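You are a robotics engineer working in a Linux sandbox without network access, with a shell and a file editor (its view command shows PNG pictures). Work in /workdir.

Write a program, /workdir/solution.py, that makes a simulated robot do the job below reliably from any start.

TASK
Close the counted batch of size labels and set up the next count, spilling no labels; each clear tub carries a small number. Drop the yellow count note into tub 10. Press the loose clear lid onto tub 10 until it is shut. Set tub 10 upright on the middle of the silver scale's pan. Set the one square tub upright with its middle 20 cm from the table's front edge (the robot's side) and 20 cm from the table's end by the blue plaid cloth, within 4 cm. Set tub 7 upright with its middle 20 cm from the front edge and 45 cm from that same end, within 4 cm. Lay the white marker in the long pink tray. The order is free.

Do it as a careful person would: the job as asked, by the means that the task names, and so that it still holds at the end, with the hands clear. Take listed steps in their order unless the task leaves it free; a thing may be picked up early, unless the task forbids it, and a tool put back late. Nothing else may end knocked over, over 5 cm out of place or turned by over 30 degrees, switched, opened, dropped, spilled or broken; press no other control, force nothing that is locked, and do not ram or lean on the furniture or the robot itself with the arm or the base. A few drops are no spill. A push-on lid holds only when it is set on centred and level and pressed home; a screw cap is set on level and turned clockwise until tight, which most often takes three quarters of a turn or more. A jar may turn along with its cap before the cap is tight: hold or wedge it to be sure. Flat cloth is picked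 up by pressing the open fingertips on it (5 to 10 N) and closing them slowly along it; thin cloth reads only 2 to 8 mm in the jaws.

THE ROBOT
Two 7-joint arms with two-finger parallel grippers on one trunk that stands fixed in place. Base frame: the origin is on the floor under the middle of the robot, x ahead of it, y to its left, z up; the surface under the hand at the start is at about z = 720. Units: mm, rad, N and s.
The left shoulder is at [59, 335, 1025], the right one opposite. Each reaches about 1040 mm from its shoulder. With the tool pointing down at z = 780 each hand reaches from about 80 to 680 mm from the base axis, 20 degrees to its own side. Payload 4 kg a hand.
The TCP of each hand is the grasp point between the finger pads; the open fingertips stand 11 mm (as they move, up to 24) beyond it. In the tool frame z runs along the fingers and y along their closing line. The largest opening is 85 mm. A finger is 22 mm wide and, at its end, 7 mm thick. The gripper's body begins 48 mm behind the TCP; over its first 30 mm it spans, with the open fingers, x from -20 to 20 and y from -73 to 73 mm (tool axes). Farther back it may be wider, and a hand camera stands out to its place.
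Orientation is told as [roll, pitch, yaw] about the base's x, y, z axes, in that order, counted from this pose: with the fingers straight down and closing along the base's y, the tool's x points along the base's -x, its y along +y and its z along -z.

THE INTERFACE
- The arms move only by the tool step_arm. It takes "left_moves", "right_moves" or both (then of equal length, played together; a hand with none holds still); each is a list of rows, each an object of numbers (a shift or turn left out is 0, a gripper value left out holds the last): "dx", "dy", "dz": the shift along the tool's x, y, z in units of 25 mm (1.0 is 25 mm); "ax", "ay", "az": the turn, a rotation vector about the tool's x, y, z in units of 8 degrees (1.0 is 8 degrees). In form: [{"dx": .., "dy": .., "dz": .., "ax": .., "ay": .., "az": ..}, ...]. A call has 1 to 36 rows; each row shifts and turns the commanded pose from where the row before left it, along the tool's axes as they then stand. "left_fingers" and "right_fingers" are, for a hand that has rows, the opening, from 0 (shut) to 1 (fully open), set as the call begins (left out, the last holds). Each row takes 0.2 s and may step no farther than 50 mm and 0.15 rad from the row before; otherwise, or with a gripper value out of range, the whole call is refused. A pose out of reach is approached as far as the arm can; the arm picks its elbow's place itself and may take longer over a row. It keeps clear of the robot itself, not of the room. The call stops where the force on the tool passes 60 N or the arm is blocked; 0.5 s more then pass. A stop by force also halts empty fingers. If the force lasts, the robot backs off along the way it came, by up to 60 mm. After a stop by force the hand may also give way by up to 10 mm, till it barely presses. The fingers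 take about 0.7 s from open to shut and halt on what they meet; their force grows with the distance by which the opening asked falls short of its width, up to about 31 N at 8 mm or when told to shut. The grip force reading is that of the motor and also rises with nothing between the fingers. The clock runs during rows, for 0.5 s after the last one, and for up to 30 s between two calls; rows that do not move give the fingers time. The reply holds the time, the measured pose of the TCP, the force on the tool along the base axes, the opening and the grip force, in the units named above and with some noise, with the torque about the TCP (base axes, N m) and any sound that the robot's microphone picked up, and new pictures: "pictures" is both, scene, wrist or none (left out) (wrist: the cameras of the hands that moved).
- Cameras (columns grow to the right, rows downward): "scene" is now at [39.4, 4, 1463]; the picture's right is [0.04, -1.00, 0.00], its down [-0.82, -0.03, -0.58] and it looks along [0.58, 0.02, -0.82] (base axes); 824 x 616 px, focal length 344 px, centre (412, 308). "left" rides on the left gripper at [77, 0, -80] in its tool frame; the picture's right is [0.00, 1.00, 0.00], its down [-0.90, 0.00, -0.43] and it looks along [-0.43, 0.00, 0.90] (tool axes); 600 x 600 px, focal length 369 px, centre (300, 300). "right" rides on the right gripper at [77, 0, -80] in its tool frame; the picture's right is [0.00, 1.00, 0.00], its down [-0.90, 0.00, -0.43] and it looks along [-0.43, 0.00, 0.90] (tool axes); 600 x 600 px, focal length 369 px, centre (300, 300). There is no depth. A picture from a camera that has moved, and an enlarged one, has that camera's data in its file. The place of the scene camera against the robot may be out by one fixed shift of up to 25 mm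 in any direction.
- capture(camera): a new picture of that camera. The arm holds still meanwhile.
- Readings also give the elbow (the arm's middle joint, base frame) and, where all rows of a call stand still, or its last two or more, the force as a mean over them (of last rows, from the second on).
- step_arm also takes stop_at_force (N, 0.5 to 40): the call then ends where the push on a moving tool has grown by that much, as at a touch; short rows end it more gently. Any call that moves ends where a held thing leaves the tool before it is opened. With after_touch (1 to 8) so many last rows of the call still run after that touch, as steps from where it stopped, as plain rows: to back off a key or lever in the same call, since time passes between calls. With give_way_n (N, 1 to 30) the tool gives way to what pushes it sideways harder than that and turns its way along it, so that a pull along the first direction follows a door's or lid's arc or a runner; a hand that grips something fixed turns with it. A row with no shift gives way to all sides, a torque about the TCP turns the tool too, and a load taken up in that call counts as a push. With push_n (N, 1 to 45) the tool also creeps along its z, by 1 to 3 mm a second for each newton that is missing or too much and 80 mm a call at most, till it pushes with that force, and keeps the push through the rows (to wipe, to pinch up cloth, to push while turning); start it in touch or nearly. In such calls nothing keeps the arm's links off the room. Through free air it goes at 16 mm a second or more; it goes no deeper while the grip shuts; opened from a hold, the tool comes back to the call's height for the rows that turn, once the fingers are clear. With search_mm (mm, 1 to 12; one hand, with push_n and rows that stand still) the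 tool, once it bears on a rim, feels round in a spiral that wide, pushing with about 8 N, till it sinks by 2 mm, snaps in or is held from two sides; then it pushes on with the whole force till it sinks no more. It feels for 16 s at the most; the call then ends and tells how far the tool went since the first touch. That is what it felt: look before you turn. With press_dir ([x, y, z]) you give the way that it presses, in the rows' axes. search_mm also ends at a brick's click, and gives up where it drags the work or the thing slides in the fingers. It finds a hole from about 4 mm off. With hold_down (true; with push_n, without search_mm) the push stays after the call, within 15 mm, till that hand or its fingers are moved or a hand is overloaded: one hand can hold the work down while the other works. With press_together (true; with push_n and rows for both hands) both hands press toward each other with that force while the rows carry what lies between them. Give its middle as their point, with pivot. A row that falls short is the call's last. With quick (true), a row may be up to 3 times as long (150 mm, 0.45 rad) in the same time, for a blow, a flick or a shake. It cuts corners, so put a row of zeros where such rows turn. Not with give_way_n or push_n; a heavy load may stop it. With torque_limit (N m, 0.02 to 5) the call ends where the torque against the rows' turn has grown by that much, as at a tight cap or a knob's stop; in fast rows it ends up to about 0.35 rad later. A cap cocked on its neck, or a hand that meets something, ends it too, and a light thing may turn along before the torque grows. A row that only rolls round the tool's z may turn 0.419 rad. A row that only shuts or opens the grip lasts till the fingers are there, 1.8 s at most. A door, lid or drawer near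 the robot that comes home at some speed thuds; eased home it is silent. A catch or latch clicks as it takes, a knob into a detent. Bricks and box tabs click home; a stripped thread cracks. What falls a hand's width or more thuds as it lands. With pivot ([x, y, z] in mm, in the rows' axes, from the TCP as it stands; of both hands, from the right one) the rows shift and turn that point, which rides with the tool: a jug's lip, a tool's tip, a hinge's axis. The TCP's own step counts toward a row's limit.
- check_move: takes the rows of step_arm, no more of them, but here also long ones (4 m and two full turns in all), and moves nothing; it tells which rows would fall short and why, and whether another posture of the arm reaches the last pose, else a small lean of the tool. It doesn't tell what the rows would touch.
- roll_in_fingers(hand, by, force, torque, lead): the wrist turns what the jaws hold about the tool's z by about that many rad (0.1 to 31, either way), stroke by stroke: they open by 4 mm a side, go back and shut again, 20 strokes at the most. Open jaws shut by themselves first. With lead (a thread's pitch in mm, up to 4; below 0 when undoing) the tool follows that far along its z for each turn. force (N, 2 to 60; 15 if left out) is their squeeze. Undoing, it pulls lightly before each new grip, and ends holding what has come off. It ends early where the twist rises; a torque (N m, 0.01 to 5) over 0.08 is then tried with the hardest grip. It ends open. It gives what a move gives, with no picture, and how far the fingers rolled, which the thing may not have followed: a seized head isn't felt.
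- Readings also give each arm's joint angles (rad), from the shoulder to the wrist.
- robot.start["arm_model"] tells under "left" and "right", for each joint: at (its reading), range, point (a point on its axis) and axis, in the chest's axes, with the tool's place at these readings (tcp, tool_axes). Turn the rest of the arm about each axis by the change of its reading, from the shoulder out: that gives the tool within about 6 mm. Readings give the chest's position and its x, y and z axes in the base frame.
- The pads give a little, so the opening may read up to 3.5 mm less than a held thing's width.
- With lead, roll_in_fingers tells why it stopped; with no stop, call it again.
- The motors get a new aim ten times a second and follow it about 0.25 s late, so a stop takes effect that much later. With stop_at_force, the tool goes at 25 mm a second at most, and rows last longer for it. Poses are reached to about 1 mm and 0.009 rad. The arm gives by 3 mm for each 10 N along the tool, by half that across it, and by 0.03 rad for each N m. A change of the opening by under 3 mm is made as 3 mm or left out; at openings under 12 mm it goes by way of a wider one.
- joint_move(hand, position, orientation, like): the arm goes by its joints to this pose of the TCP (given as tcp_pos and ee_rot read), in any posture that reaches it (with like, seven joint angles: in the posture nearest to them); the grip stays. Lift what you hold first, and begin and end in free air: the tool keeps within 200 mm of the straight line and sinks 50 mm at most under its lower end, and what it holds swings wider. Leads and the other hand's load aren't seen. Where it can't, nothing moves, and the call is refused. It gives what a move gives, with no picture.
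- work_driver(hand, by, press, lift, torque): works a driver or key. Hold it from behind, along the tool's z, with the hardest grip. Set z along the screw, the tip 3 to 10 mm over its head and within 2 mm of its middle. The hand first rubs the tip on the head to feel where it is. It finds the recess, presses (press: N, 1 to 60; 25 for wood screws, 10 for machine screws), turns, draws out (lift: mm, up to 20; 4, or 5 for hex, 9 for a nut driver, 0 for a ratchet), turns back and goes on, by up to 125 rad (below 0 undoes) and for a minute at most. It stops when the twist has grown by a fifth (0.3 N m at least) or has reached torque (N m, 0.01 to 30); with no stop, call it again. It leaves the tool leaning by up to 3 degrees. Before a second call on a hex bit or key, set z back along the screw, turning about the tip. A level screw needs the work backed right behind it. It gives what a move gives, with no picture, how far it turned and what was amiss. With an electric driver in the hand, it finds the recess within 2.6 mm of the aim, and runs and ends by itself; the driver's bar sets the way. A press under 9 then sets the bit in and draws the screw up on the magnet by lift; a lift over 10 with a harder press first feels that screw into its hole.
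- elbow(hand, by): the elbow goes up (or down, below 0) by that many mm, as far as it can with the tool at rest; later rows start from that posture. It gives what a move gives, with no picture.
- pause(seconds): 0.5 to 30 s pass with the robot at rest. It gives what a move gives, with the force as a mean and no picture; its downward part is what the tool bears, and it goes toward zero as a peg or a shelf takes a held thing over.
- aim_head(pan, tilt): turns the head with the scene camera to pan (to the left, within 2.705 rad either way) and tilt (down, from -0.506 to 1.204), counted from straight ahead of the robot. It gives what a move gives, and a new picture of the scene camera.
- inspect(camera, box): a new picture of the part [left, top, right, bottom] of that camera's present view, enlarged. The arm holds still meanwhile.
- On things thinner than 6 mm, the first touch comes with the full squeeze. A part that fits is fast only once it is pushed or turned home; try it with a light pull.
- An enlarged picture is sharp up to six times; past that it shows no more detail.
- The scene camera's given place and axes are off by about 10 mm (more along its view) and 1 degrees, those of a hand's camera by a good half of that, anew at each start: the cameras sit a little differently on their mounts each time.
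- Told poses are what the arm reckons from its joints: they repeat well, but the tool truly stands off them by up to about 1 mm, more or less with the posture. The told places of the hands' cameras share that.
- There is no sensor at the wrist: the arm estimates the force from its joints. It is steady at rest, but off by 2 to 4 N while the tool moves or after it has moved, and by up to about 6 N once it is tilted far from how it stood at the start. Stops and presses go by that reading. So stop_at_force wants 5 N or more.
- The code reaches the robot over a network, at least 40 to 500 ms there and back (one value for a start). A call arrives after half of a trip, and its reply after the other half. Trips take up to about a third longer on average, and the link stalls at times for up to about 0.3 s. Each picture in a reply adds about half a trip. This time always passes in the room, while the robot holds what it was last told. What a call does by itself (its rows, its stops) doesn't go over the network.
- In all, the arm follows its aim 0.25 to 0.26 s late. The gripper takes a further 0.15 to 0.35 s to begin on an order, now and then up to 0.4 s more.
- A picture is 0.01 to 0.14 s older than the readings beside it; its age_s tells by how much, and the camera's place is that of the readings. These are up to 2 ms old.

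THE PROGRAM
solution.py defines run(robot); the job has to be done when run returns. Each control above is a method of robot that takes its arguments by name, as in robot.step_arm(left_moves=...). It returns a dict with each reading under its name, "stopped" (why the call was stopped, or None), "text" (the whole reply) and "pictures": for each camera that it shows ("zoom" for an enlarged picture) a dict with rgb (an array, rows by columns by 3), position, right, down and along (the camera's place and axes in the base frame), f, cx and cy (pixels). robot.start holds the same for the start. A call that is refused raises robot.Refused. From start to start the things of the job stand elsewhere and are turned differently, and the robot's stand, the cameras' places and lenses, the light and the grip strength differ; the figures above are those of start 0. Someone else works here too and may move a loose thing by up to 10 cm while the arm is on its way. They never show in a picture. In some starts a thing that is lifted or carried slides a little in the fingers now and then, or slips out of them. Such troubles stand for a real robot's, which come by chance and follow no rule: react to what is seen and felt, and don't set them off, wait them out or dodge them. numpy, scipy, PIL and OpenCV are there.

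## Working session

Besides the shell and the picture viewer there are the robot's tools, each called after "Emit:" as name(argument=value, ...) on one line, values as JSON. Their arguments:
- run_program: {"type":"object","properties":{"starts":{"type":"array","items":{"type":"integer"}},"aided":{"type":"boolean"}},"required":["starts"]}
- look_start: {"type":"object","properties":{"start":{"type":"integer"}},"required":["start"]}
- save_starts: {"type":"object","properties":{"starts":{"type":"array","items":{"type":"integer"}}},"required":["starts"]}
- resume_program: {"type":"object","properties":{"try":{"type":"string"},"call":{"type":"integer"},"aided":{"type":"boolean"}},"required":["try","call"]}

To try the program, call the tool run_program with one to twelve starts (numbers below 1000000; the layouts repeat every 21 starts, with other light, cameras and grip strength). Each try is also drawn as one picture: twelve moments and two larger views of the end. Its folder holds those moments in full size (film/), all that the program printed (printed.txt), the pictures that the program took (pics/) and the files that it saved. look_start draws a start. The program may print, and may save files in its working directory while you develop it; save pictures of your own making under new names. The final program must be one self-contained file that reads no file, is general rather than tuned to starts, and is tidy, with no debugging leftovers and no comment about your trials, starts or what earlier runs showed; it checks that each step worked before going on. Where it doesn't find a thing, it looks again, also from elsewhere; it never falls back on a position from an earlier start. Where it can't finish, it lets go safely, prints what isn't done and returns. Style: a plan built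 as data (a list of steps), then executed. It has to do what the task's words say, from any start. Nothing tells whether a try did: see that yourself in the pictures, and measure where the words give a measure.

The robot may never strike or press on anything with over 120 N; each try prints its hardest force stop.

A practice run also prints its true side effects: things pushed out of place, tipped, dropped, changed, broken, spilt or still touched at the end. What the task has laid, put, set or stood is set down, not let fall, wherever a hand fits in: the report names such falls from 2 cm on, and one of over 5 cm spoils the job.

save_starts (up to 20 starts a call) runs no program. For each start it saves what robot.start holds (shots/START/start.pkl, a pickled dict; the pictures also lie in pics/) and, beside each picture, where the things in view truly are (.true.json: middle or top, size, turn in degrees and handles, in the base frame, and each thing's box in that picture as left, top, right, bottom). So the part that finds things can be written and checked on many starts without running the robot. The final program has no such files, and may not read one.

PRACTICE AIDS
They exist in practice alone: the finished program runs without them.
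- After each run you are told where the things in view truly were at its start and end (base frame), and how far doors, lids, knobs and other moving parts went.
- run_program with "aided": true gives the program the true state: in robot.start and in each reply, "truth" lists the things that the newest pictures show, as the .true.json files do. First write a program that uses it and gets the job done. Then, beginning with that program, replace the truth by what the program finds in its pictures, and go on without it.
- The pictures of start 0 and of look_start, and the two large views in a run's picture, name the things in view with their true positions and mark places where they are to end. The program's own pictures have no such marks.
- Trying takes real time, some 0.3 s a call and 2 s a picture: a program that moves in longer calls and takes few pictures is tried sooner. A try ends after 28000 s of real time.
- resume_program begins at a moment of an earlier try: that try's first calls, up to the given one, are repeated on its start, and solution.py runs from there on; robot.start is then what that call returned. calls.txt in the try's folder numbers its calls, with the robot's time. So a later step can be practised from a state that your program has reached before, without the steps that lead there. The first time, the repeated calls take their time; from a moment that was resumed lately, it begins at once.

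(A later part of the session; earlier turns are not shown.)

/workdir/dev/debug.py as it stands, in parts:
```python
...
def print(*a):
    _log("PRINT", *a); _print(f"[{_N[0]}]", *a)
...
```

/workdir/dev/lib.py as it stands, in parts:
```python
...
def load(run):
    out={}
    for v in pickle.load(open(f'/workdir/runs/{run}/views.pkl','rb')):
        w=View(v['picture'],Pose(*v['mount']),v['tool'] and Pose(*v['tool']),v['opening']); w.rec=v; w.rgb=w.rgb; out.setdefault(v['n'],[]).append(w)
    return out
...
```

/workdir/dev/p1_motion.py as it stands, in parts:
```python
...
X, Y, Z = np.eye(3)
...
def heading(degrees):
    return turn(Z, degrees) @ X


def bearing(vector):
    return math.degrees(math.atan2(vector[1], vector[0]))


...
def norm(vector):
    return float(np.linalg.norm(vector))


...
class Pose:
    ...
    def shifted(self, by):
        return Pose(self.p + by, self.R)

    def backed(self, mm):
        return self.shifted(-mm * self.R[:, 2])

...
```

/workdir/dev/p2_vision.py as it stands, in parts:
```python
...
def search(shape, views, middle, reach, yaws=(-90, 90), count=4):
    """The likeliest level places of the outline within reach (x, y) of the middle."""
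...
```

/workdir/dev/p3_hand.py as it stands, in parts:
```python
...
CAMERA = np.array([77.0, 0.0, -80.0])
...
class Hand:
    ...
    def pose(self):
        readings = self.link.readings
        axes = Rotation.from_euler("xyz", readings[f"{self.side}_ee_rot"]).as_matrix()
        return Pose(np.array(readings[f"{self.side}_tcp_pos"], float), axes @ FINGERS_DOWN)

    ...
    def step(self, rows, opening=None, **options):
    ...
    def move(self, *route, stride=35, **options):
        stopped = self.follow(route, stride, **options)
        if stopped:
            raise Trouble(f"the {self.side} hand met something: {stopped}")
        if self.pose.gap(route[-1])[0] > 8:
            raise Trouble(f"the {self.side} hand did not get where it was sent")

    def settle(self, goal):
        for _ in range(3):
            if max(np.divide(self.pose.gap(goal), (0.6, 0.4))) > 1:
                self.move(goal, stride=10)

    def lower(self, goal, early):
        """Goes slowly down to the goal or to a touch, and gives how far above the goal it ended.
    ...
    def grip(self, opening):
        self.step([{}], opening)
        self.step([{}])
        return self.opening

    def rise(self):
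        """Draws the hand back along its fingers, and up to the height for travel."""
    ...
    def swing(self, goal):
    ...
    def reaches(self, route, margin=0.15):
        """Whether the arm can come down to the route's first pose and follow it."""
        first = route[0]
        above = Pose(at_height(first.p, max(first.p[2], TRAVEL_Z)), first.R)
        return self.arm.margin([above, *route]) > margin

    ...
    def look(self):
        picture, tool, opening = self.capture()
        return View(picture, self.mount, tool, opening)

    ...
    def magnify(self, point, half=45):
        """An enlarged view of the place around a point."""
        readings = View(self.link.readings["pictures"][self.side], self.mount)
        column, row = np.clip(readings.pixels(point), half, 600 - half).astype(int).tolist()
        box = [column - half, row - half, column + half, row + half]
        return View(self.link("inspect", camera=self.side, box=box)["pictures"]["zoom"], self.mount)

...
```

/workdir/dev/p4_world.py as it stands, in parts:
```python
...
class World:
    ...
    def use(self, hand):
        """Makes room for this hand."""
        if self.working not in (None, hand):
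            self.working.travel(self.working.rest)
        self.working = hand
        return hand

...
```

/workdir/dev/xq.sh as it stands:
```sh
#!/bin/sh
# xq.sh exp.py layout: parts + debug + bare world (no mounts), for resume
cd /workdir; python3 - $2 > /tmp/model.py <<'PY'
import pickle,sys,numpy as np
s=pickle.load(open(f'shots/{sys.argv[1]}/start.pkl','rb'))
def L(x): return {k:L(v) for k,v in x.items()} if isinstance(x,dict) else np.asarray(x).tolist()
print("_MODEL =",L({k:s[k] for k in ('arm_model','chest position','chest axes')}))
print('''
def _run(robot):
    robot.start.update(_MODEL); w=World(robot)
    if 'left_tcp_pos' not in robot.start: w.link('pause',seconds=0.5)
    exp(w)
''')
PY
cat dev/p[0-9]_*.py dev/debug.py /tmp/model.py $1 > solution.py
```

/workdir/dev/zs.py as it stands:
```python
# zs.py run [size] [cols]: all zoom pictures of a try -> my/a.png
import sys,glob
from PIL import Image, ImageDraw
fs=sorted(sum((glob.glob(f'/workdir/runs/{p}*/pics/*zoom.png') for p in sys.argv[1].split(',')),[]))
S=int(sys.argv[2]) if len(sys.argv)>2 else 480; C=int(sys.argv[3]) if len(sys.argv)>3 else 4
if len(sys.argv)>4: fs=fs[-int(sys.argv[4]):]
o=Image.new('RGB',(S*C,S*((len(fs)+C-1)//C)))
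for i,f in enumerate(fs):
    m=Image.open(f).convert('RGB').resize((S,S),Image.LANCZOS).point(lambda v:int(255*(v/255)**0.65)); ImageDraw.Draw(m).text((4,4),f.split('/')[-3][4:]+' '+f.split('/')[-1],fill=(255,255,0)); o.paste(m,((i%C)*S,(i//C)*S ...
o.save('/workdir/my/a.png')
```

View /workdir/my/a.png

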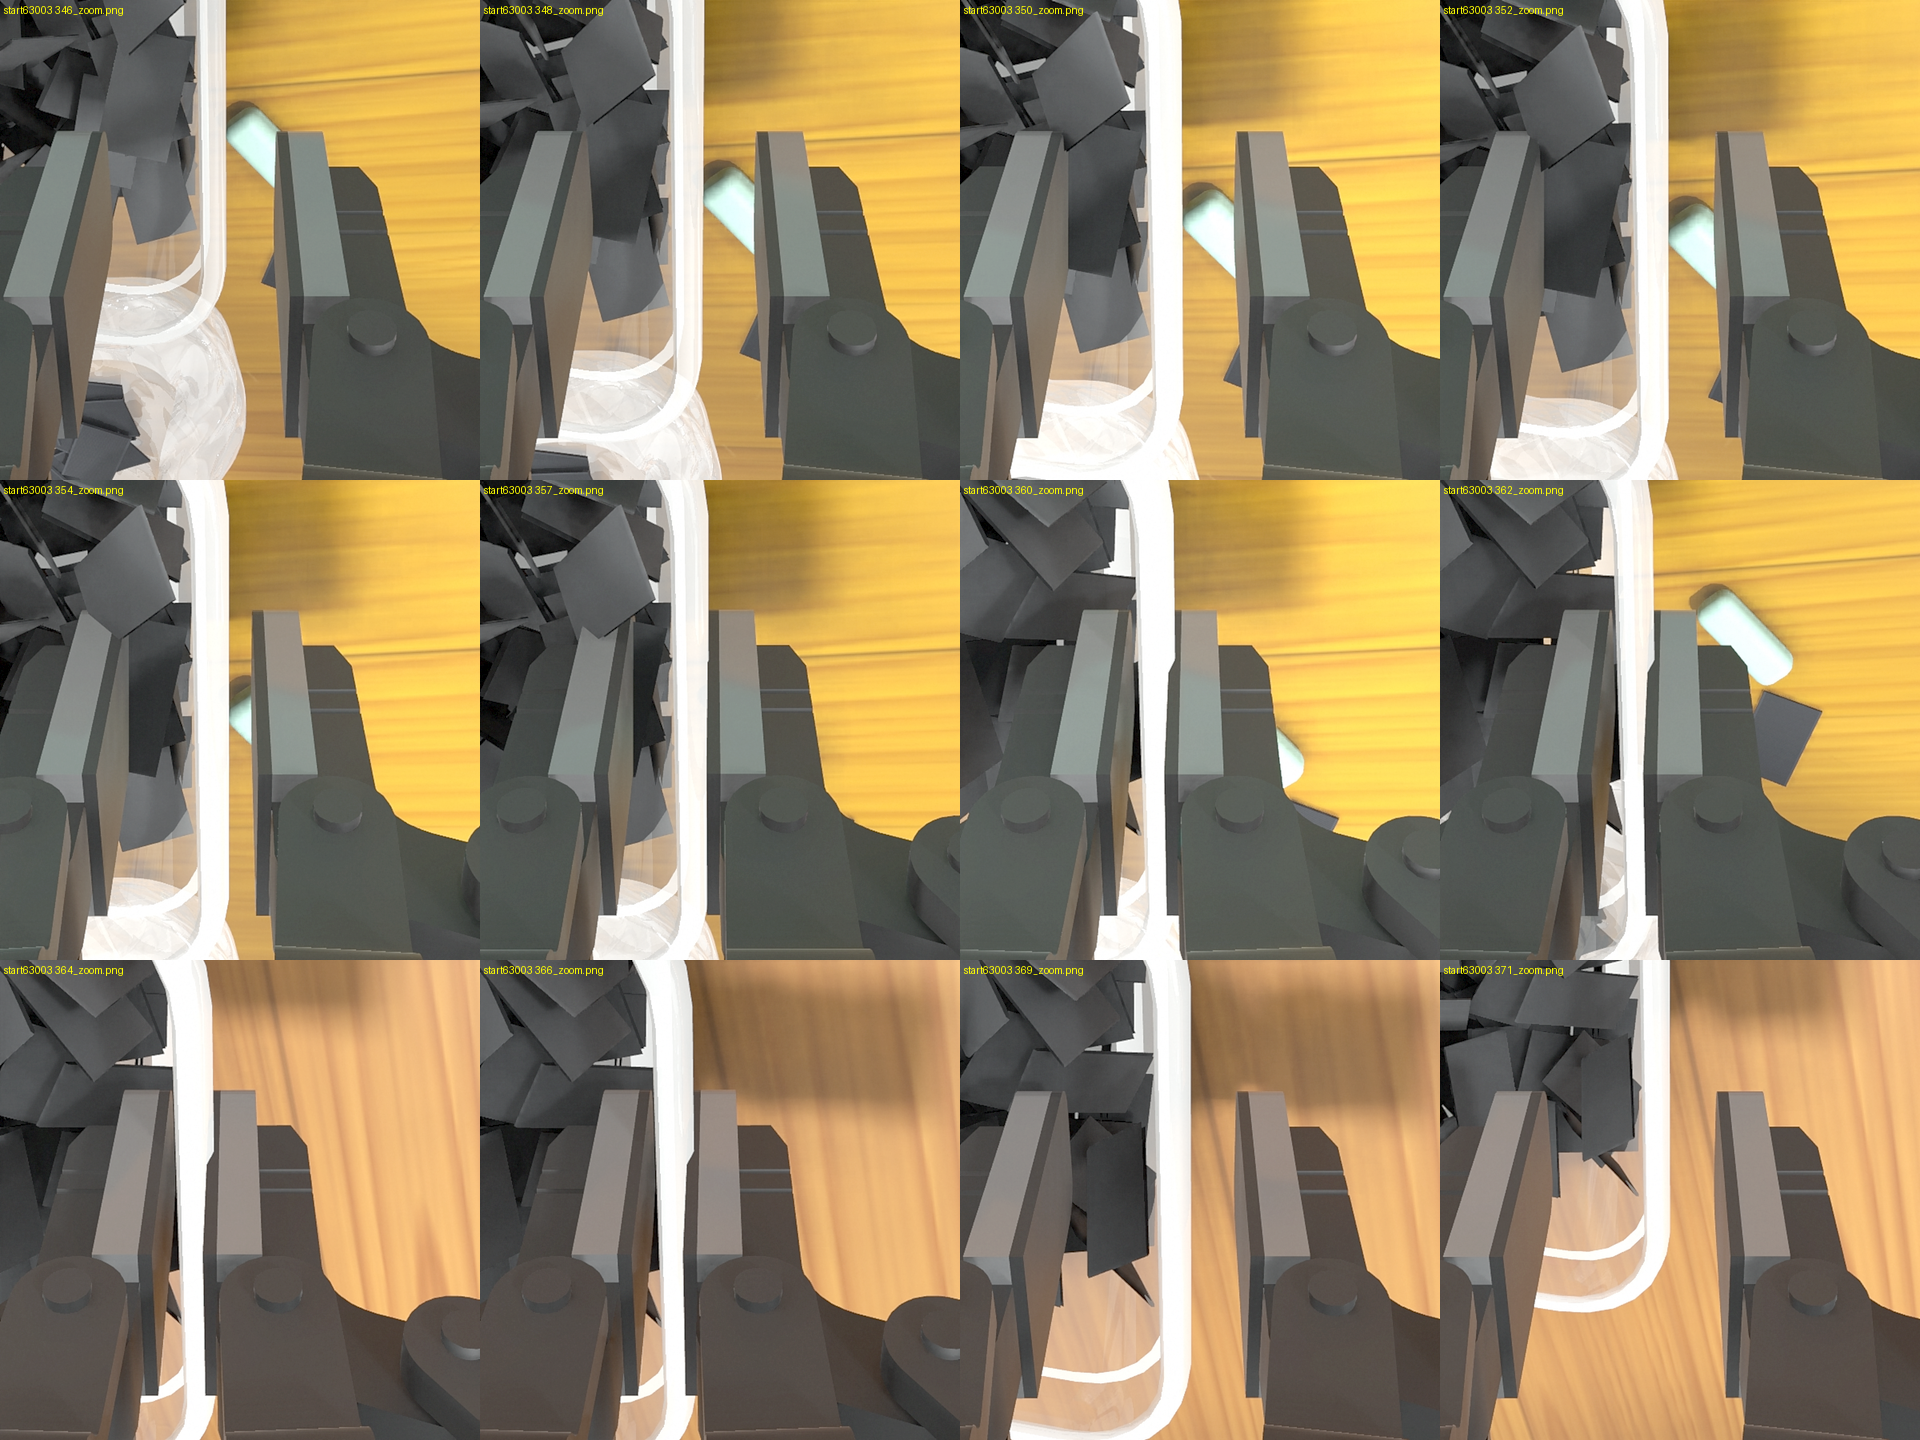

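```bash
cd /workdir && cat > /tmp/tri.py <<'E'
import json,cv2,numpy as np,sys
def cam(f):
    j=json.load(open(f[:-4]+'.json')); R=np.array([j['right'],j['down'],j['along']]); K=np.array([[j['f'],0,j['cx']-.5],[0,j['f'],j['cy']-.5],[0,0,1]])
    im=cv2.imread(f,0); im=(255*(im/255.)**.6).astype('u1')
    return K@np.c_[R,-R@np.array(j['position'])],im
r='runs/096_start63003/pics/'
names=['346','348','350','352']
cs=[cam(r+n+'_zoom.png') for n in names]
print(cs[0][1].shape)
m=np.zeros_like(cs[0][1]); H=m.shape[0]; m[:int(H*.55),:int(H*.42)]=255; m[int(H*.26):,:int(H*.24)]=0
p=cv2.goodFeaturesToTrack(cs[0][1],80,0.01,8,mask=m)
tr=[p]; ok=np.ones(len(p),bool)
for a,b in zip(cs,cs[1:]):
    q,s,e=cv2.calcOpticalFlowPyrLK(a[1],b[1],tr[-1],None,winSize=(31,31),maxLevel=4)
    pb,_,_=cv2.calcOpticalFlowPyrLK(b[1],a[1],q,None,winSize=(31,31),maxLevel=4)
    ok&=(s[:,0]==1)&(np.linalg.norm(pb-tr[-1],axis=2)[:,0]<2); tr.append(q)
out=[]
for i in np.flatnonzero(ok):
    A=np.vstack([[t[i,0,0]*P[2]-P[0],t[i,0,1]*P[2]-P[1]] for t,(P,_) in zip(tr,cs)]); X=np.linalg.lstsq(A[:,:3],-A[:,3],rcond=None)[0]
    err=max(np.linalg.norm((P@np.r_[X,1])[:2]/(P@np.r_[X,1])[2]-t[i,0]) for t,(P,_) in zip(tr,cs))
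    if err<4: out.append((X[2]-720,*X[:2],*p[i,0],err))
for o in sorted(out,reverse=True): print(np.round(o,1))
E
python3 /tmp/tri.py
python3 - <<'E'
import glob,re
for f in sorted(glob.glob('/workdir/runs/*/log.txt')):
    L=open(f).read().split('\n'); step=''; g=None
    for l in L:
        if '=====' in l: step=l.split('===== ')[1]; g=None
        if not step.startswith(('set tub 7','set the square')): continue
        m=re.search(r"step_ \w \d+ (\{.*?\})? ?\[\s*(\S+)\s+(\S+)\s+(\S+?)\s*\].* w (\S+)",l)
        if not m: continue
        if m[1] and "fingers': 0.0" in m[1]: g=float(m[4])
        if 'left the tool' in l: print(f[14:28],step[4:16],'LEFT',l[:120])
        if m[1] and "stop_at_force': 5" in m[1] and g and float(m[4])-g>5: print(f[14:28],step[4:16],round(float(m[4])-g,1),m[5])
E
```

```text
(600, 600)
[ 20.1 724.5  17.8 250.  311.    1.5]
[ 19.5 727.1  21.7 239.  329.    2.1]
[ 16.1 725.7   2.1 228.  213.    1.6]
[ 14.9 736.1 -30.6 115.   23.    1.6]
[ 12.2 741.1  22.3 171.  305.    1.3]
[ 10.6 744.2 -23.6  86.   57.    2.4]
[  9.3 733.8  22.3 216.  293.    1.9]
[  9.2 725.6  -8.8 225.  128.    3.2]
[  7.5 729.4  17.7 239.  263.    1.5]
[  7.  722.5 -16.3 236.   78.    2. ]
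[  6.2 722.2 -14.1 243.   88.    1.4]
[  4.3 723.1 -11.5 244.   97.    1.3]
[  1.9 731.4  17.9 237.  245.    2.8]
[ -2.8 729.8   2.9 236.  155.    2.4]
014_start8/log the square t 7.2 6.8
035_start1051/ the square t LEFT [227] t467 step_ l 14  [522.4 259.9 814.7] [-11.  -0.  90.] w 0.0 F [1.7, -0.4, 0.8] ['stopped in row 9 (left hand): the
035_start1059/ the square t 17.6 5.9
035_start1059/ the square t 17.7 5.9
035_start1059/ the square t 17.5 5.9
050_start3039/ the square t LEFT [209] t430 step_ l 14  [535.2 256.2 814.1] [-11.   0.  90.] w 0.0 F [0.2, -1.0, 0.1] ['stopped in row 8 (left hand): the
059_start4201/ tub 7 in its 15.7 6.8
059_start4207/ the square t LEFT [208] t402 step_ l 14  [465.5 266.6 814.7] [-11.   0.  90.] w 0.0 F [0.4, -3.1, -1.4] ['stopped in row 9 (left hand): th
087_start21005 the square t 9.6 7.1
087_start21005 the square t 9.6 7.1
```

```bash
cd /workdir && cat > dev/x_pinch.py <<'E'
LESS = 8
def exp(w):
    h = w.use(w.hands[0]); L = w.link
    def shot(tag):
        L("inspect", camera="left", box=[95, 170, 395, 470]); print(tag, h.pose.p, h.opening, L.readings["left_force"])
    start = h.pose
    h.move(start.backed(-35 + LESS), stride=10); shot("down")
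    h.step([{}], 11); shot("11")
    h.grip(0); shot("shut")
    g = h.pose
    h.move(g.shifted(34 * Z), stride=8); shot("lifted")
    h.move(g.shifted(np.array([-297, 134, 34.])), stride=20); shot("carried")
    h.lower(g.shifted(np.array([-297, 134, 1.])), early=4); shot("set")
    h.grip(25); shot("open")
    h.move(h.pose.backed(30), stride=10); shot("back")
E
dev/xq.sh dev/x_pinch.py 3
```

```text
(no output)
```

Emit:
resume_program(try="095_start63003", call=302)

```text
start 63003: the program ran to its end; ended at 674 s after 18 calls; force stops 0; side effects: none; picture: runs/097_start63003/film.png
truly, at the start (base frame, mm): count note middle [490.0, 310.0, 721.0], its own corners [[461.0, 323.0, 722.0], [476.0, 282.0, 722.0], [519.0, 297.0, 720.0], [504.0, 338.0, 720.0]], 100% lying open; number 10 tub middle [378.0, 97.0, 749.0], turned -96.0 degrees; kitchen scale pan top [438.0, -250.0, 738.0], turned -90.0 degrees; marker pen middle [684.0, 58.0, 727.0], turned -37.0 degrees; pen tray top [576.0, -185.0, 724.0], turned -90.0 degrees; number 7 tub middle [778.0, -34.0, 742.0], turned -101.0 degrees; square number 8 tub middle [699.0, 257.0, 756.0], turned -90.0 degrees; xxxl size label middle [642.0, 232.0, 728.0], its own corners [[648.0, 244.0, 730.0], [636.0, 244.0, 725.0], [635.0, 220.0, 726.0], [648.0, 220.0, 733.0]], 100% lying open; xxxl size label middle [650.0, 264.0, 729.0], its own corners [[659.0, 274.0, 730.0], [645.0, 277.0, 729.0], [641.0, 253.0, 728.0], [654.0, 251.0, 730.0]], 100% lying open; xxxl size label middle [647.0, 293.0, 727.0], its own corners [[653.0, 306.0, 725.0], [639.0, 304.0, 725.0], [642.0, 280.0, 727.0], [656.0, 282.0, 728.0]], 100% lying open; xxxl size label middle [655.0, 286.0, 730.0], its own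 corners [[659.0, 272.0, 731.0], [668.0, 282.0, 733.0], [652.0, 299.0, 728.0], [642.0, 289.0, 728.0]], 100% lying open; xxxl size label middle [657.0, 258.0, 731.0], its own corners [[649.0, 247.0, 732.0], [643.0, 260.0, 732.0], [665.0, 269.0, 730.0], [671.0, 256.0, 730.0]], 100% lying open; xxxl size label middle [648.0, 224.0, 729.0], its own corners [[644.0, 237.0, 727.0], [657.0, 235.0, 731.0], [653.0, 211.0, 731.0], [640.0, 213.0, 728.0]], 100% lying open; xxxl size label middle [650.0, 283.0, 726.0], its own corners [[662.0, 275.0, 726.0], [649.0, 269.0, 728.0], [639.0, 290.0, 725.0], [652.0, 296.0, 726.0]], 100% lying open; xxl size label middle [651.0, 248.0, 727.0], its own corners [[653.0, 234.0, 726.0], [640.0, 240.0, 725.0], [649.0, 262.0, 728.0], [662.0, 256.0, 728.0]], 100% lying open; xxxl size label middle [661.0, 257.0, 732.0], its own corners [[648.0, 255.0, 733.0], [657.0, 244.0, 734.0], [675.0, 260.0, 730.0], [665.0, 271.0, 731.0]], 100% lying open
truly, at the end (base frame, mm): count note middle [482.0, -221.0, 760.0], its own corners [[458.0, -231.0, 742.0], [501.0, -241.0, 745.0], [506.0, -211.0, 779.0], [463.0, -201.0, 777.0]], 76% lying open; number 10 tub middle [436.0, -245.0, 767.0], turned -89.0 degrees; marker pen middle [577.0, -190.0, 731.0], turned 0.0 degrees; pen tray top [575.0, -185.0, 724.0], turned -90.0 degrees; number 7 tub middle [484.0, 100.0, 742.0], turned -100.0 degrees; square number 8 tub middle [483.0, 350.0, 756.0], turned -90.0 degrees; xxxl size label middle [459.0, 299.0, 729.0], its own corners [[470.0, 308.0, 730.0], [473.0, 294.0, 729.0], [449.0, 290.0, 728.0], [446.0, 303.0, 731.0]], 100% lying open; xxxl size label middle [481.0, 299.0, 729.0], its own corners [[485.0, 311.0, 732.0], [494.0, 300.0, 732.0], [476.0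, 286.0, 726.0], [467.0, 297.0, 728.0]], 100% lying open; xxxl size label middle [437.0, 317.0, 729.0], its own corners [[432.0, 330.0, 727.0], [445.0, 328.0, 731.0], [441.0, 305.0, 731.0], [428.0, 307.0, 728.0]], 100% lying open; xxxl size label middle [500.0, 297.0, 731.0], its own corners [[507.0, 309.0, 735.0], [514.0, 298.0, 730.0], [494.0, 285.0, 728.0], [487.0, 297.0, 731.0]], 100% lying open; xxxl size label middle [462.0, 319.0, 730.0], its own corners [[470.0, 329.0, 729.0], [475.0, 316.0, 729.0], [453.0, 308.0, 732.0], [448.0, 321.0, 731.0]], 100% lying open; xxxl size label middle [516.0, 293.0, 729.0], its own corners [[504.0, 301.0, 730.0], [503.0, 287.0, 728.0], [527.0, 286.0, 728.0], [528.0, 299.0, 730.0]], 100% lying open; count slip middle [576.0, -3.0, 724.0], its own corners [[565.0, 6.0, 725.0], [570.0, -16.0, 725.0], [588.0, -11.0, 725.0], [583.0, 10.0, 725.0]], 100% lying open; xxxl size label middle [428.0, 326.0, 727.0], its own corners [[437.0, 337.0, 729.0], [423.0, 339.0, 725.0], [419.0, 315.0, 725.0], [432.0, 313.0, 730.0]], 100% lying open; xxxl size label middle [499.0, 315.0, 730.0], its own corners [[505.0, 303.0, 732.0], [513.0, 314.0, 728.0], [493.0, 328.0, 727.0], [485.0, 317.0, 732.0]], 100% lying open; xxxl size label middle [471.0, 328.0, 730.0], its own corners [[471.0, 342.0, 729.0], [483.0, 334.0, 728.0], [470.0, 314.0, 731.0], [459.0, 321.0, 732.0]], 100% lying open
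[2] down [702.1 -20.2 776.4] 24.8 [1.9, -1.1, -0.9]
[4] 11 [702.2 -20.  776. ] 10.8 [1.5, -1.3, -0.6]
[7] shut [702.3 -20.1 776.2] 7.2 [1.7, -1.6, -0.2]
[9] lifted [702.1 -20.4 811. ] 7.2 [2.0, 0.2, -1.3]
[11] carried [405.  114.9 810.6] 7.2 [0.9, -1.5, -1.2]
[13] set [405.9 113.4 777.7] 7.2 [1.5, 0.0, 1.5]
[16] open [405.9 113.2 776.9] 24.8 [1.5, -0.1, 0.7]
[18] back [399.1 114.4 806.3] 24.8 [2.2, 0.1, -0.2]
calls 18 cpu 1
```

```bash
cd /workdir && python3 dev/zs.py 097 480 4 8
```

```text
(no output)
```

View /workdir/my/a.png

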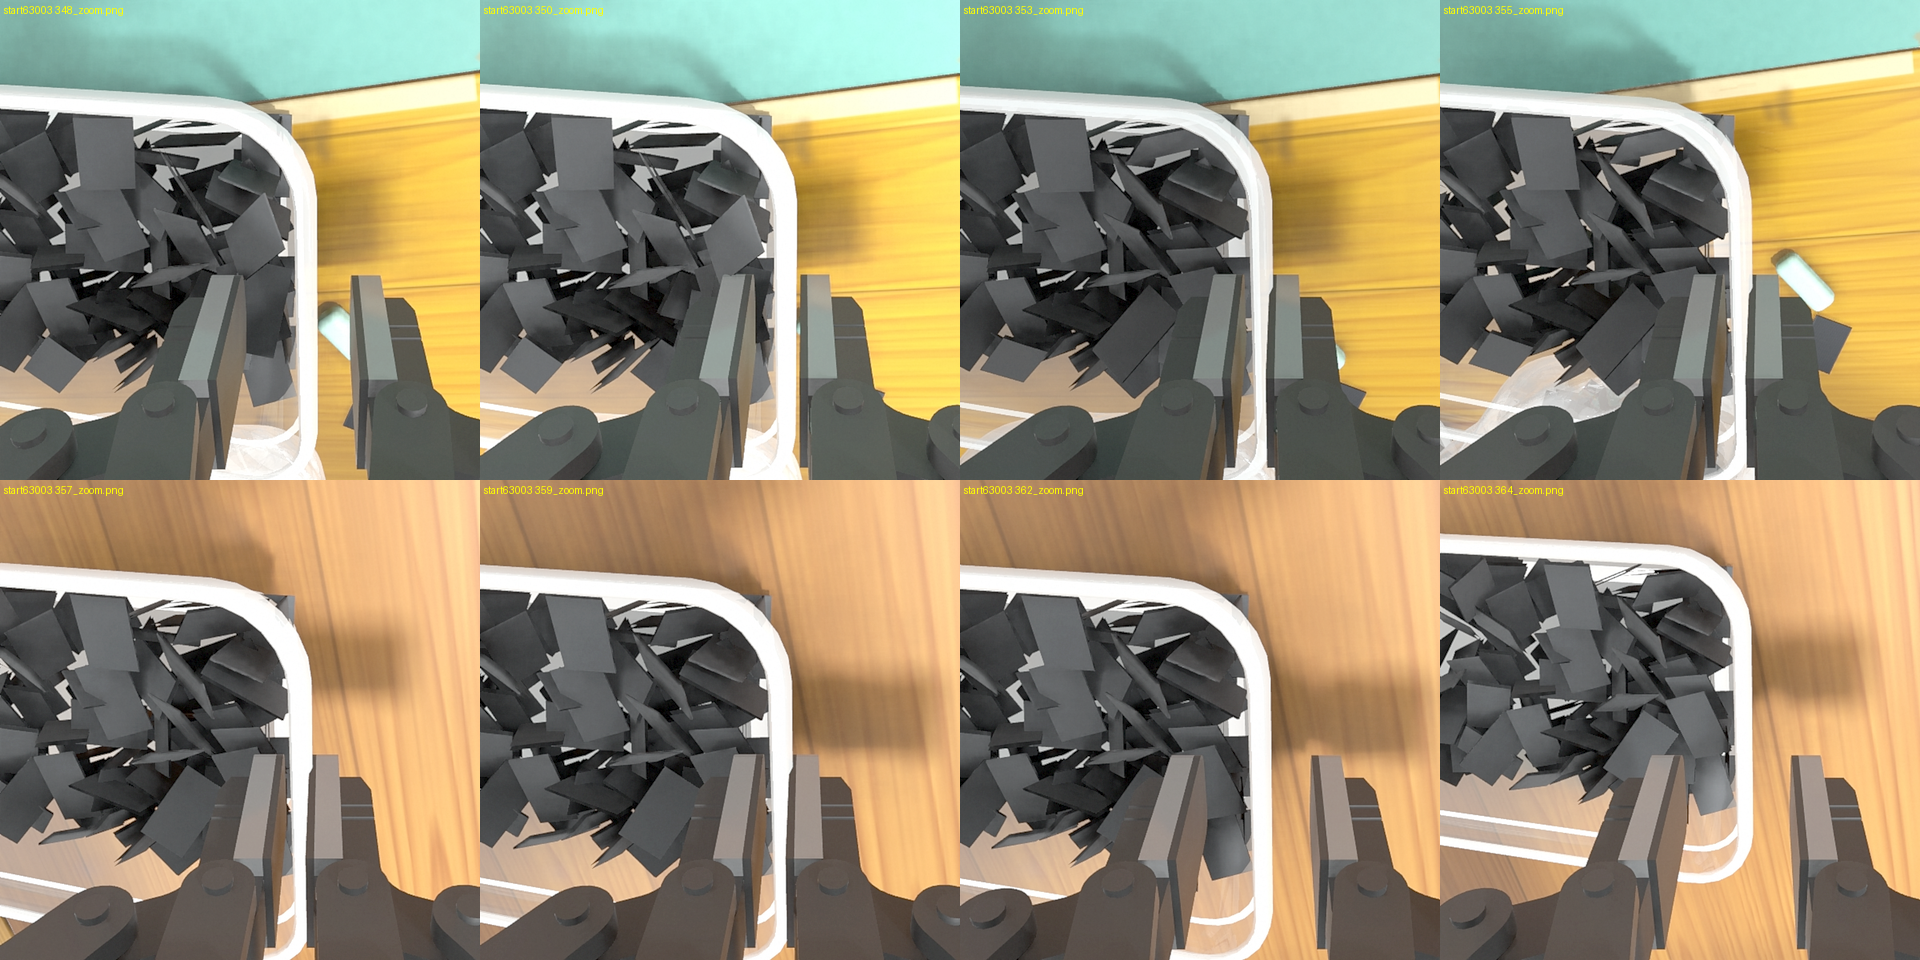

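```bash
cd /workdir && cat > dev/x_pinch.py <<'E'
def exp(w):
    h = w.use(w.hands[0]); L = w.link
    def shot(tag):
        L("inspect", camera="left", box=[145, 200, 375, 430]); print(tag, h.pose.p, h.opening, L.readings["left_force"])
    start = h.pose
    out = heading(169)
    for less, shift in ((12, 2), (12, 0), (8, 0), (0, 0)):
        goal = start.backed(-35 + less).shifted(shift * out)
        h.move(goal, stride=10); h.settle(goal)
        h.step([{}], 12); shot(f"{less} {shift} 12")
        h.grip(0); shot("shut")
        h.grip(25)
E
dev/xq.sh dev/x_pinch.py 3
```

```text
(no output)
```

Emit:
resume_program(try="095_start63003", call=302)

```text
start 63003: the program ran to its end; ended at 689 s after 35 calls; force stops 0; side effects: none; picture: runs/098_start63003/film.png
truly, at the start (base frame, mm): count note middle [490.0, 310.0, 721.0], its own corners [[461.0, 323.0, 722.0], [476.0, 282.0, 722.0], [519.0, 297.0, 720.0], [504.0, 338.0, 720.0]], 100% lying open; number 10 tub middle [378.0, 97.0, 749.0], turned -96.0 degrees; kitchen scale pan top [438.0, -250.0, 738.0], turned -90.0 degrees; marker pen middle [684.0, 58.0, 727.0], turned -37.0 degrees; pen tray top [576.0, -185.0, 724.0], turned -90.0 degrees; number 7 tub middle [778.0, -34.0, 742.0], turned -101.0 degrees; square number 8 tub middle [699.0, 257.0, 756.0], turned -90.0 degrees; xxxl size label middle [642.0, 232.0, 728.0], its own corners [[648.0, 244.0, 730.0], [636.0, 244.0, 725.0], [635.0, 220.0, 726.0], [648.0, 220.0, 733.0]], 100% lying open; xxxl size label middle [650.0, 264.0, 729.0], its own corners [[659.0, 274.0, 730.0], [645.0, 277.0, 729.0], [641.0, 253.0, 728.0], [654.0, 251.0, 730.0]], 100% lying open; xxxl size label middle [647.0, 293.0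, 727.0], its own corners [[653.0, 306.0, 725.0], [639.0, 304.0, 725.0], [642.0, 280.0, 727.0], [656.0, 282.0, 728.0]], 100% lying open; xxxl size label middle [655.0, 286.0, 730.0], its own corners [[659.0, 272.0, 731.0], [668.0, 282.0, 733.0], [652.0, 299.0, 728.0], [642.0, 289.0, 728.0]], 100% lying open; xxxl size label middle [657.0, 258.0, 731.0], its own corners [[649.0, 247.0, 732.0], [643.0, 260.0, 732.0], [665.0, 269.0, 730.0], [671.0, 256.0, 730.0]], 100% lying open; xxxl size label middle [648.0, 224.0, 729.0], its own corners [[644.0, 237.0, 727.0], [657.0, 235.0, 731.0], [653.0, 211.0, 731.0], [640.0, 213.0, 728.0]], 100% lying open; xxxl size label middle [650.0, 283.0, 726.0], its own corners [[662.0, 275.0, 726.0], [649.0, 269.0, 728.0], [639.0, 290.0, 725.0], [652.0, 296.0, 726.0]], 100% lying open; xxl size label middle [651.0, 248.0, 727.0], its own corners [[653.0, 234.0, 726.0], [640.0, 240.0, 725.0], [649.0, 262.0, 728.0], [662.0, 256.0, 728.0]], 100% lying open; xxxl size label middle [661.0, 257.0, 732.0], its own corners [[648.0, 255.0, 733.0], [657.0, 244.0, 734.0], [675.0, 260.0, 730.0], [665.0, 271.0, 731.0]], 100% lying open
truly, at the end (base frame, mm): count note middle [482.0, -221.0, 760.0], its own corners [[458.0, -231.0, 742.0], [501.0, -241.0, 745.0], [506.0, -211.0, 779.0], [463.0, -201.0, 777.0]], 76% lying open; number 10 tub middle [436.0, -245.0, 767.0], turned -89.0 degrees; kitchen scale pan top [438.0, -250.0, 738.0], turned -90.0 degrees; marker pen middle [577.0, -190.0, 731.0], turned 0.0 degrees; pen tray top [575.0, -185.0, 724.0], turned -90.0 degrees; number 7 tub middle [781.0, -34.0, 742.0], turned -101.0 degrees; square number 8 tub middle [483.0, 350.0, 756.0], turned -90.0 degrees; eraser middle [704.0, 12.0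, 723.0], turned -57.0 degrees; stray blank label middle [702.0, 42.0, 721.0], its own corners [[690.0, 35.0, 721.0], [702.0, 28.0, 721.0], [714.0, 50.0, 721.0], [701.0, 56.0, 721.0]], 100% lying open; tape tag middle [633.0, 10.0, 721.0], turned -72.0 degrees; blank label middle [770.0, 88.0, 722.0], its own corners [[781.0, 79.0, 722.0], [782.0, 93.0, 722.0], [759.0, 96.0, 722.0], [757.0, 82.0, 722.0]], 100% lying open; blank label middle [768.0, 93.0, 723.0], its own corners [[755.0, 99.0, 723.0], [757.0, 85.0, 724.0], [781.0, 87.0, 723.0], [779.0, 101.0, 723.0]], 100% lying open; count slip middle [576.0, -3.0, 724.0], its own corners [[565.0, 6.0, 725.0], [570.0, -16.0, 725.0], [588.0, -11.0, 725.0], [583.0, 10.0, 725.0]], 100% lying open; blank label middle [800.0, 73.0, 725.0], its own corners [[812.0, 79.0, 726.0], [800.0, 87.0, 727.0], [787.0, 67.0, 724.0], [799.0, 60.0, 723.0]], 100% lying open; blank label middle [785.0, 87.0, 726.0], its own corners [[792.0, 99.0, 726.0], [778.0, 99.0, 726.0], [777.0, 75.0, 727.0], [791.0, 75.0, 727.0]], 100% lying open; blank label middle [769.0, 104.0, 725.0], its own corners [[781.0, 111.0, 726.0], [769.0, 118.0, 723.0], [757.0, 97.0, 725.0], [769.0, 90.0, 727.0]], 100% lying open
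[6] 12 2 12 [700.4 -18.6 780.9] 12.0 [1.7, -0.6, -0.3]
[9] shut [700.3 -18.6 780.8] 7.2 [1.7, -0.6, -0.5]
[14] 12 0 12 [701.8 -19.1 780.4] 12.0 [1.8, -0.1, -0.9]
[17] shut [701.8 -19.1 780.2] 7.2 [1.8, -0.1, -0.9]
[22] 8 0 12 [703.1 -19.9 777.4] 12.0 [2.4, -0.1, -0.6]
[25] shut [703.  -19.9 777.4] 7.2 [2.3, -0.1, 0.0]
[30] 0 0 12 [704.8 -19.2 769.1] 12.0 [1.7, -0.2, 0.6]
[33] shut [705.4 -19.3 770.1] 6.8 [2.2, -0.8, 1.9]
calls 35 cpu 1
```

```bash
cd /workdir && python3 dev/zs.py 098 480 4 8
```

```text
(no output)
```

View /workdir/my/a.png

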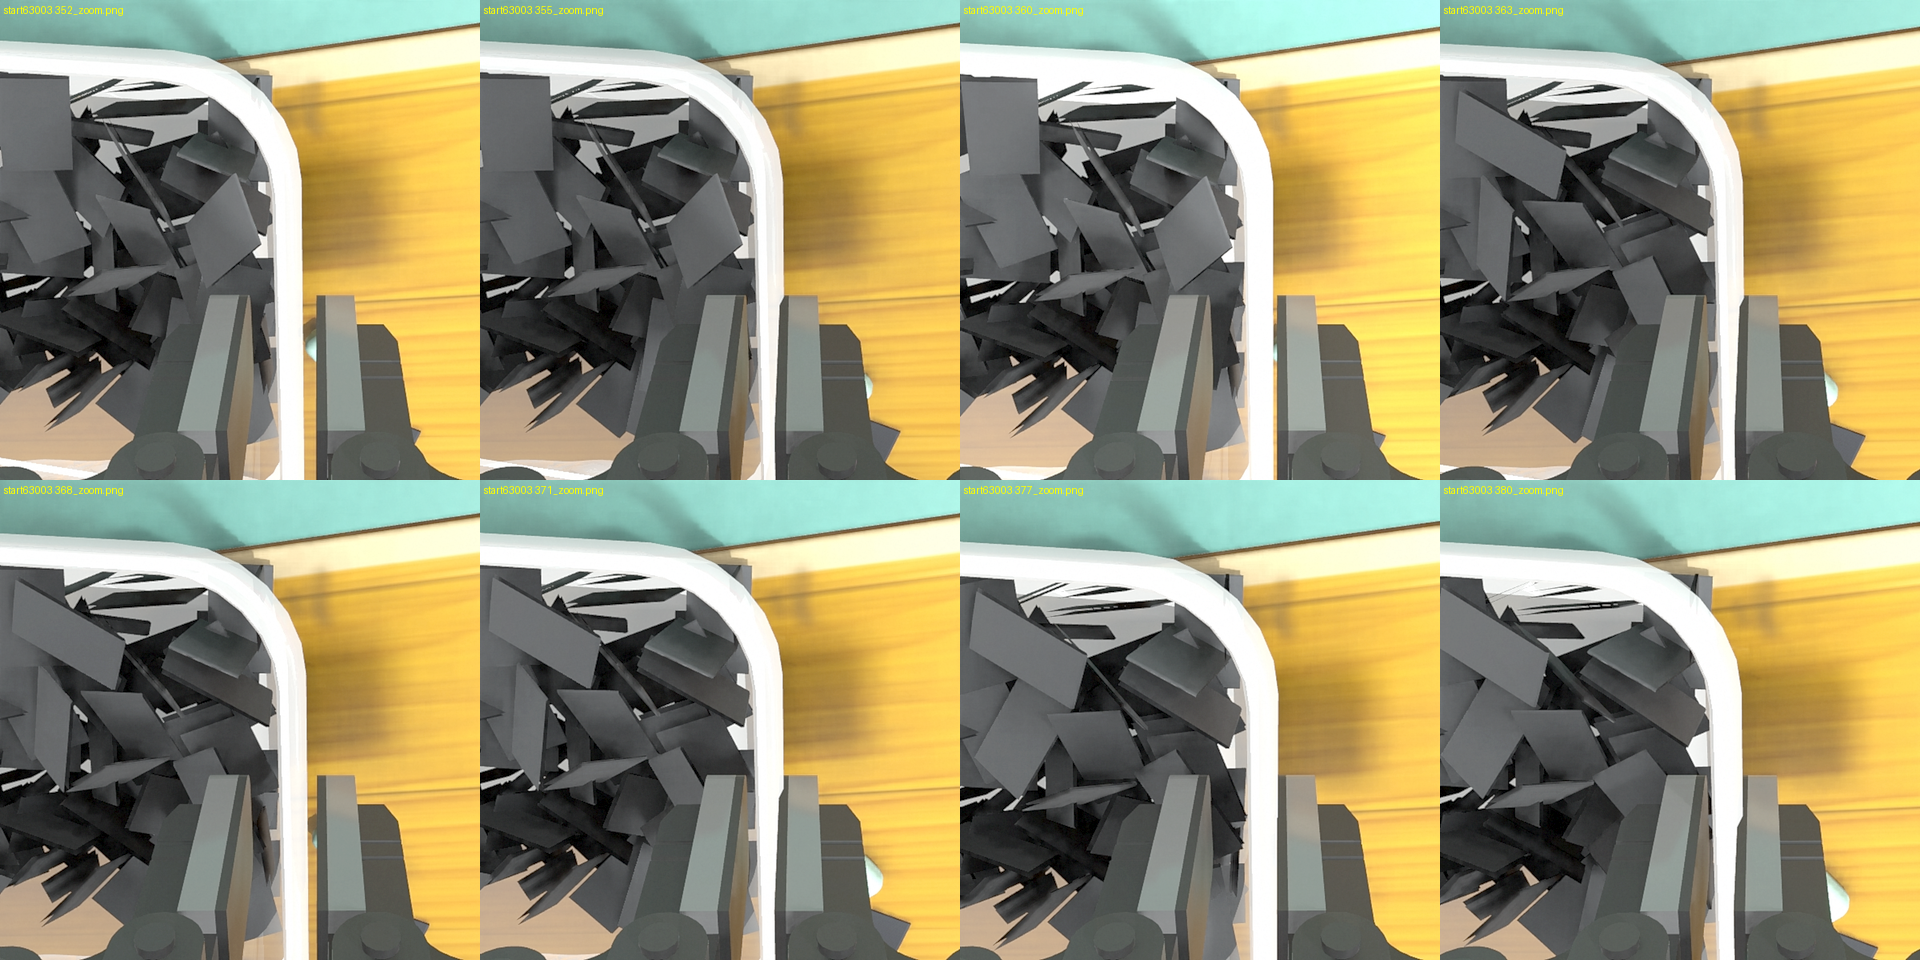

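```bash
cd /workdir && cat > dev/x_pinch.py <<'E'
def exp(w):
    h = w.use(w.hands[0]); L = w.link
    def shot(tag):
        L("inspect", camera="left", box=[205, 290, 395, 480]); print(tag, h.pose.p, h.opening, L.readings["left_force"])
    shot("shut")
    h.grip(40); shot("open")
    h.move(h.pose.backed(30), stride=10); shot("back")
    h.move(h.pose.shifted(-30 * heading(-11) + 10 * Z), stride=10); L("inspect", camera="left", box=[105, 220, 335, 450])
E
dev/xq.sh dev/x_pinch.py 3
```

```text
(no output)
```

Emit:
resume_program(try="095_start63003", call=306)

```text
start 63003: the program ran to its end; ended at 665 s after 8 calls; force stops 0; side effects: none; picture: runs/099_start63003/film.png
truly, at the start (base frame, mm): count note middle [490.0, 310.0, 721.0], its own corners [[461.0, 323.0, 722.0], [476.0, 282.0, 722.0], [519.0, 297.0, 720.0], [504.0, 338.0, 720.0]], 100% lying open; number 10 tub middle [378.0, 97.0, 749.0], turned -96.0 degrees; kitchen scale pan top [438.0, -250.0, 738.0], turned -90.0 degrees; marker pen middle [684.0, 58.0, 727.0], turned -37.0 degrees; pen tray top [576.0, -185.0, 724.0], turned -90.0 degrees; number 7 tub middle [778.0, -34.0, 742.0], turned -101.0 degrees; square number 8 tub middle [699.0, 257.0, 756.0], turned -90.0 degrees; xxxl size label middle [642.0, 232.0, 728.0], its own corners [[648.0, 244.0, 730.0], [636.0, 244.0, 725.0], [635.0, 220.0, 726.0], [648.0, 220.0, 733.0]], 100% lying open; xxxl size label middle [650.0, 264.0, 729.0], its own corners [[659.0, 274.0, 730.0], [645.0, 277.0, 729.0], [641.0, 253.0, 728.0], [654.0, 251.0, 730.0]], 100% lying open; xxxl size label middle [647.0, 293.0, 727.0], its own corners [[653.0, 306.0, 725.0], [639.0, 304.0, 725.0], [642.0, 280.0, 727.0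], [656.0, 282.0, 728.0]], 100% lying open; xxxl size label middle [655.0, 286.0, 730.0], its own corners [[659.0, 272.0, 731.0], [668.0, 282.0, 733.0], [652.0, 299.0, 728.0], [642.0, 289.0, 728.0]], 100% lying open; xxxl size label middle [657.0, 258.0, 731.0], its own corners [[649.0, 247.0, 732.0], [643.0, 260.0, 732.0], [665.0, 269.0, 730.0], [671.0, 256.0, 730.0]], 100% lying open; xxxl size label middle [648.0, 224.0, 729.0], its own corners [[644.0, 237.0, 727.0], [657.0, 235.0, 731.0], [653.0, 211.0, 731.0], [640.0, 213.0, 728.0]], 100% lying open; xxxl size label middle [650.0, 283.0, 726.0], its own corners [[662.0, 275.0, 726.0], [649.0, 269.0, 728.0], [639.0, 290.0, 725.0], [652.0, 296.0, 726.0]], 100% lying open; xxl size label middle [651.0, 248.0, 727.0], its own corners [[653.0, 234.0, 726.0], [640.0, 240.0, 725.0], [649.0, 262.0, 728.0], [662.0, 256.0, 728.0]], 100% lying open; xxxl size label middle [661.0, 257.0, 732.0], its own corners [[648.0, 255.0, 733.0], [657.0, 244.0, 734.0], [675.0, 260.0, 730.0], [665.0, 271.0, 731.0]], 100% lying open
truly, at the end (base frame, mm): count note middle [482.0, -221.0, 760.0], its own corners [[458.0, -231.0, 742.0], [501.0, -241.0, 745.0], [506.0, -211.0, 779.0], [463.0, -201.0, 777.0]], 76% lying open; number 10 tub middle [436.0, -245.0, 767.0], turned -89.0 degrees; kitchen scale pan top [438.0, -250.0, 738.0], turned -90.0 degrees; marker pen middle [577.0, -190.0, 731.0], turned 0.0 degrees; pen tray top [575.0, -185.0, 724.0], turned -90.0 degrees; number 7 tub middle [779.0, -33.0, 742.0], turned -100.0 degrees; square number 8 tub middle [483.0, 350.0, 756.0], turned -90.0 degrees; eraser middle [704.0, 12.0, 723.0], turned -57.0 degrees; tape tag middle [633.0, 10.0, 721.0], turned -72.0 degrees; stray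 blank label middle [702.0, 42.0, 721.0], its own corners [[690.0, 35.0, 721.0], [702.0, 28.0, 721.0], [714.0, 50.0, 721.0], [701.0, 56.0, 721.0]], 100% lying open; count slip middle [576.0, -3.0, 724.0], its own corners [[565.0, 6.0, 725.0], [570.0, -16.0, 725.0], [588.0, -11.0, 725.0], [583.0, 10.0, 725.0]], 100% lying open; blank label middle [770.0, 88.0, 722.0], its own corners [[781.0, 79.0, 722.0], [782.0, 93.0, 722.0], [759.0, 96.0, 722.0], [757.0, 82.0, 722.0]], 100% lying open; marker cap middle [576.0, -134.0, 732.0], turned 0.0 degrees; blank label middle [768.0, 93.0, 723.0], its own corners [[755.0, 99.0, 723.0], [757.0, 85.0, 724.0], [781.0, 87.0, 723.0], [779.0, 101.0, 723.0]], 100% lying open; blank label middle [785.0, 87.0, 726.0], its own corners [[792.0, 99.0, 726.0], [778.0, 99.0, 726.0], [777.0, 75.0, 727.0], [791.0, 75.0, 727.0]], 100% lying open; blank label middle [769.0, 104.0, 725.0], its own corners [[781.0, 111.0, 726.0], [769.0, 118.0, 723.0], [757.0, 97.0, 725.0], [769.0, 90.0, 727.0]], 100% lying open
[1] shut [703.6 -21.4 768.8] 6.8 [2.2, -0.9, 1.7]
[4] open [703.1 -20.9 768.4] 40.0 [1.3, -0.2, -1.6]
[6] back [696.9 -19.3 798.3] 40.0 [2.2, -0.4, -0.4]
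calls 8 cpu 0
```

```bash
cd /workdir && python3 dev/zs.py 099 480 4 4
```

```text
(no output)
```

View /workdir/my/a.png

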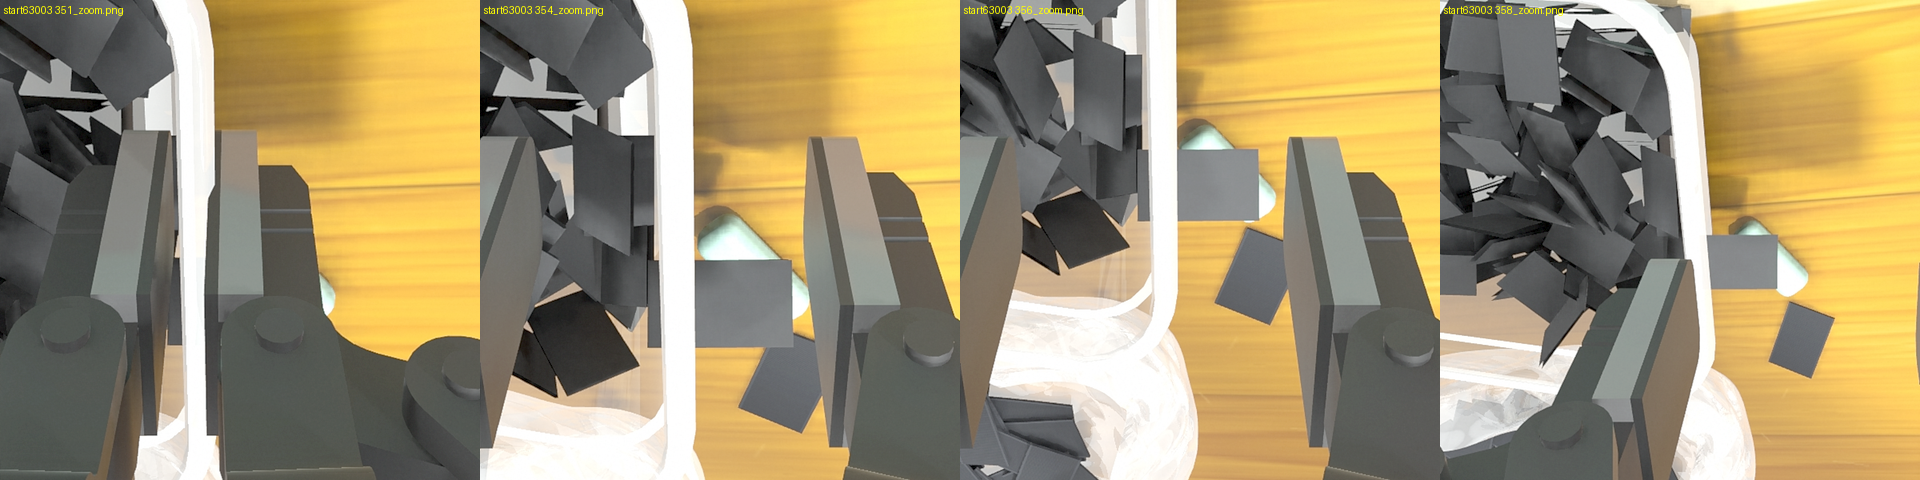

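```bash
cd /workdir && cat > dev/x_pinch.py <<'E'
def exp(w):
    h = w.use(w.hands[0]); L = w.link
    h.rise(); h.step([{}], 85)
    for y, x in ((130, 400), (20, 400)):
        yaw = bearing(np.array([730 - x, -22 - y, 0.]))
        f = heading(yaw); c, s = math.cos(math.radians(27)), math.sin(math.radians(27))
        z = c * f - s * Z; xx = -s * f - c * Z
        R = np.c_[xx, np.cross(z, xx), z]
        pose = Pose(np.array([x, y, 760.]) - R @ CAMERA, R)
        print(h.reaches([pose]))
        try:
            h.swing(pose.shifted(110 * Z)); h.move(pose, stride=10, stop_at_force=6)
            h.look(); h.magnify(np.array([760, -30, 745.]), 70)
            h.move(pose.shifted(110 * Z), stride=20)
        except Exception as e: print(e)
E
dev/xq.sh dev/x_pinch.py 3
```

```text
(no output)
```

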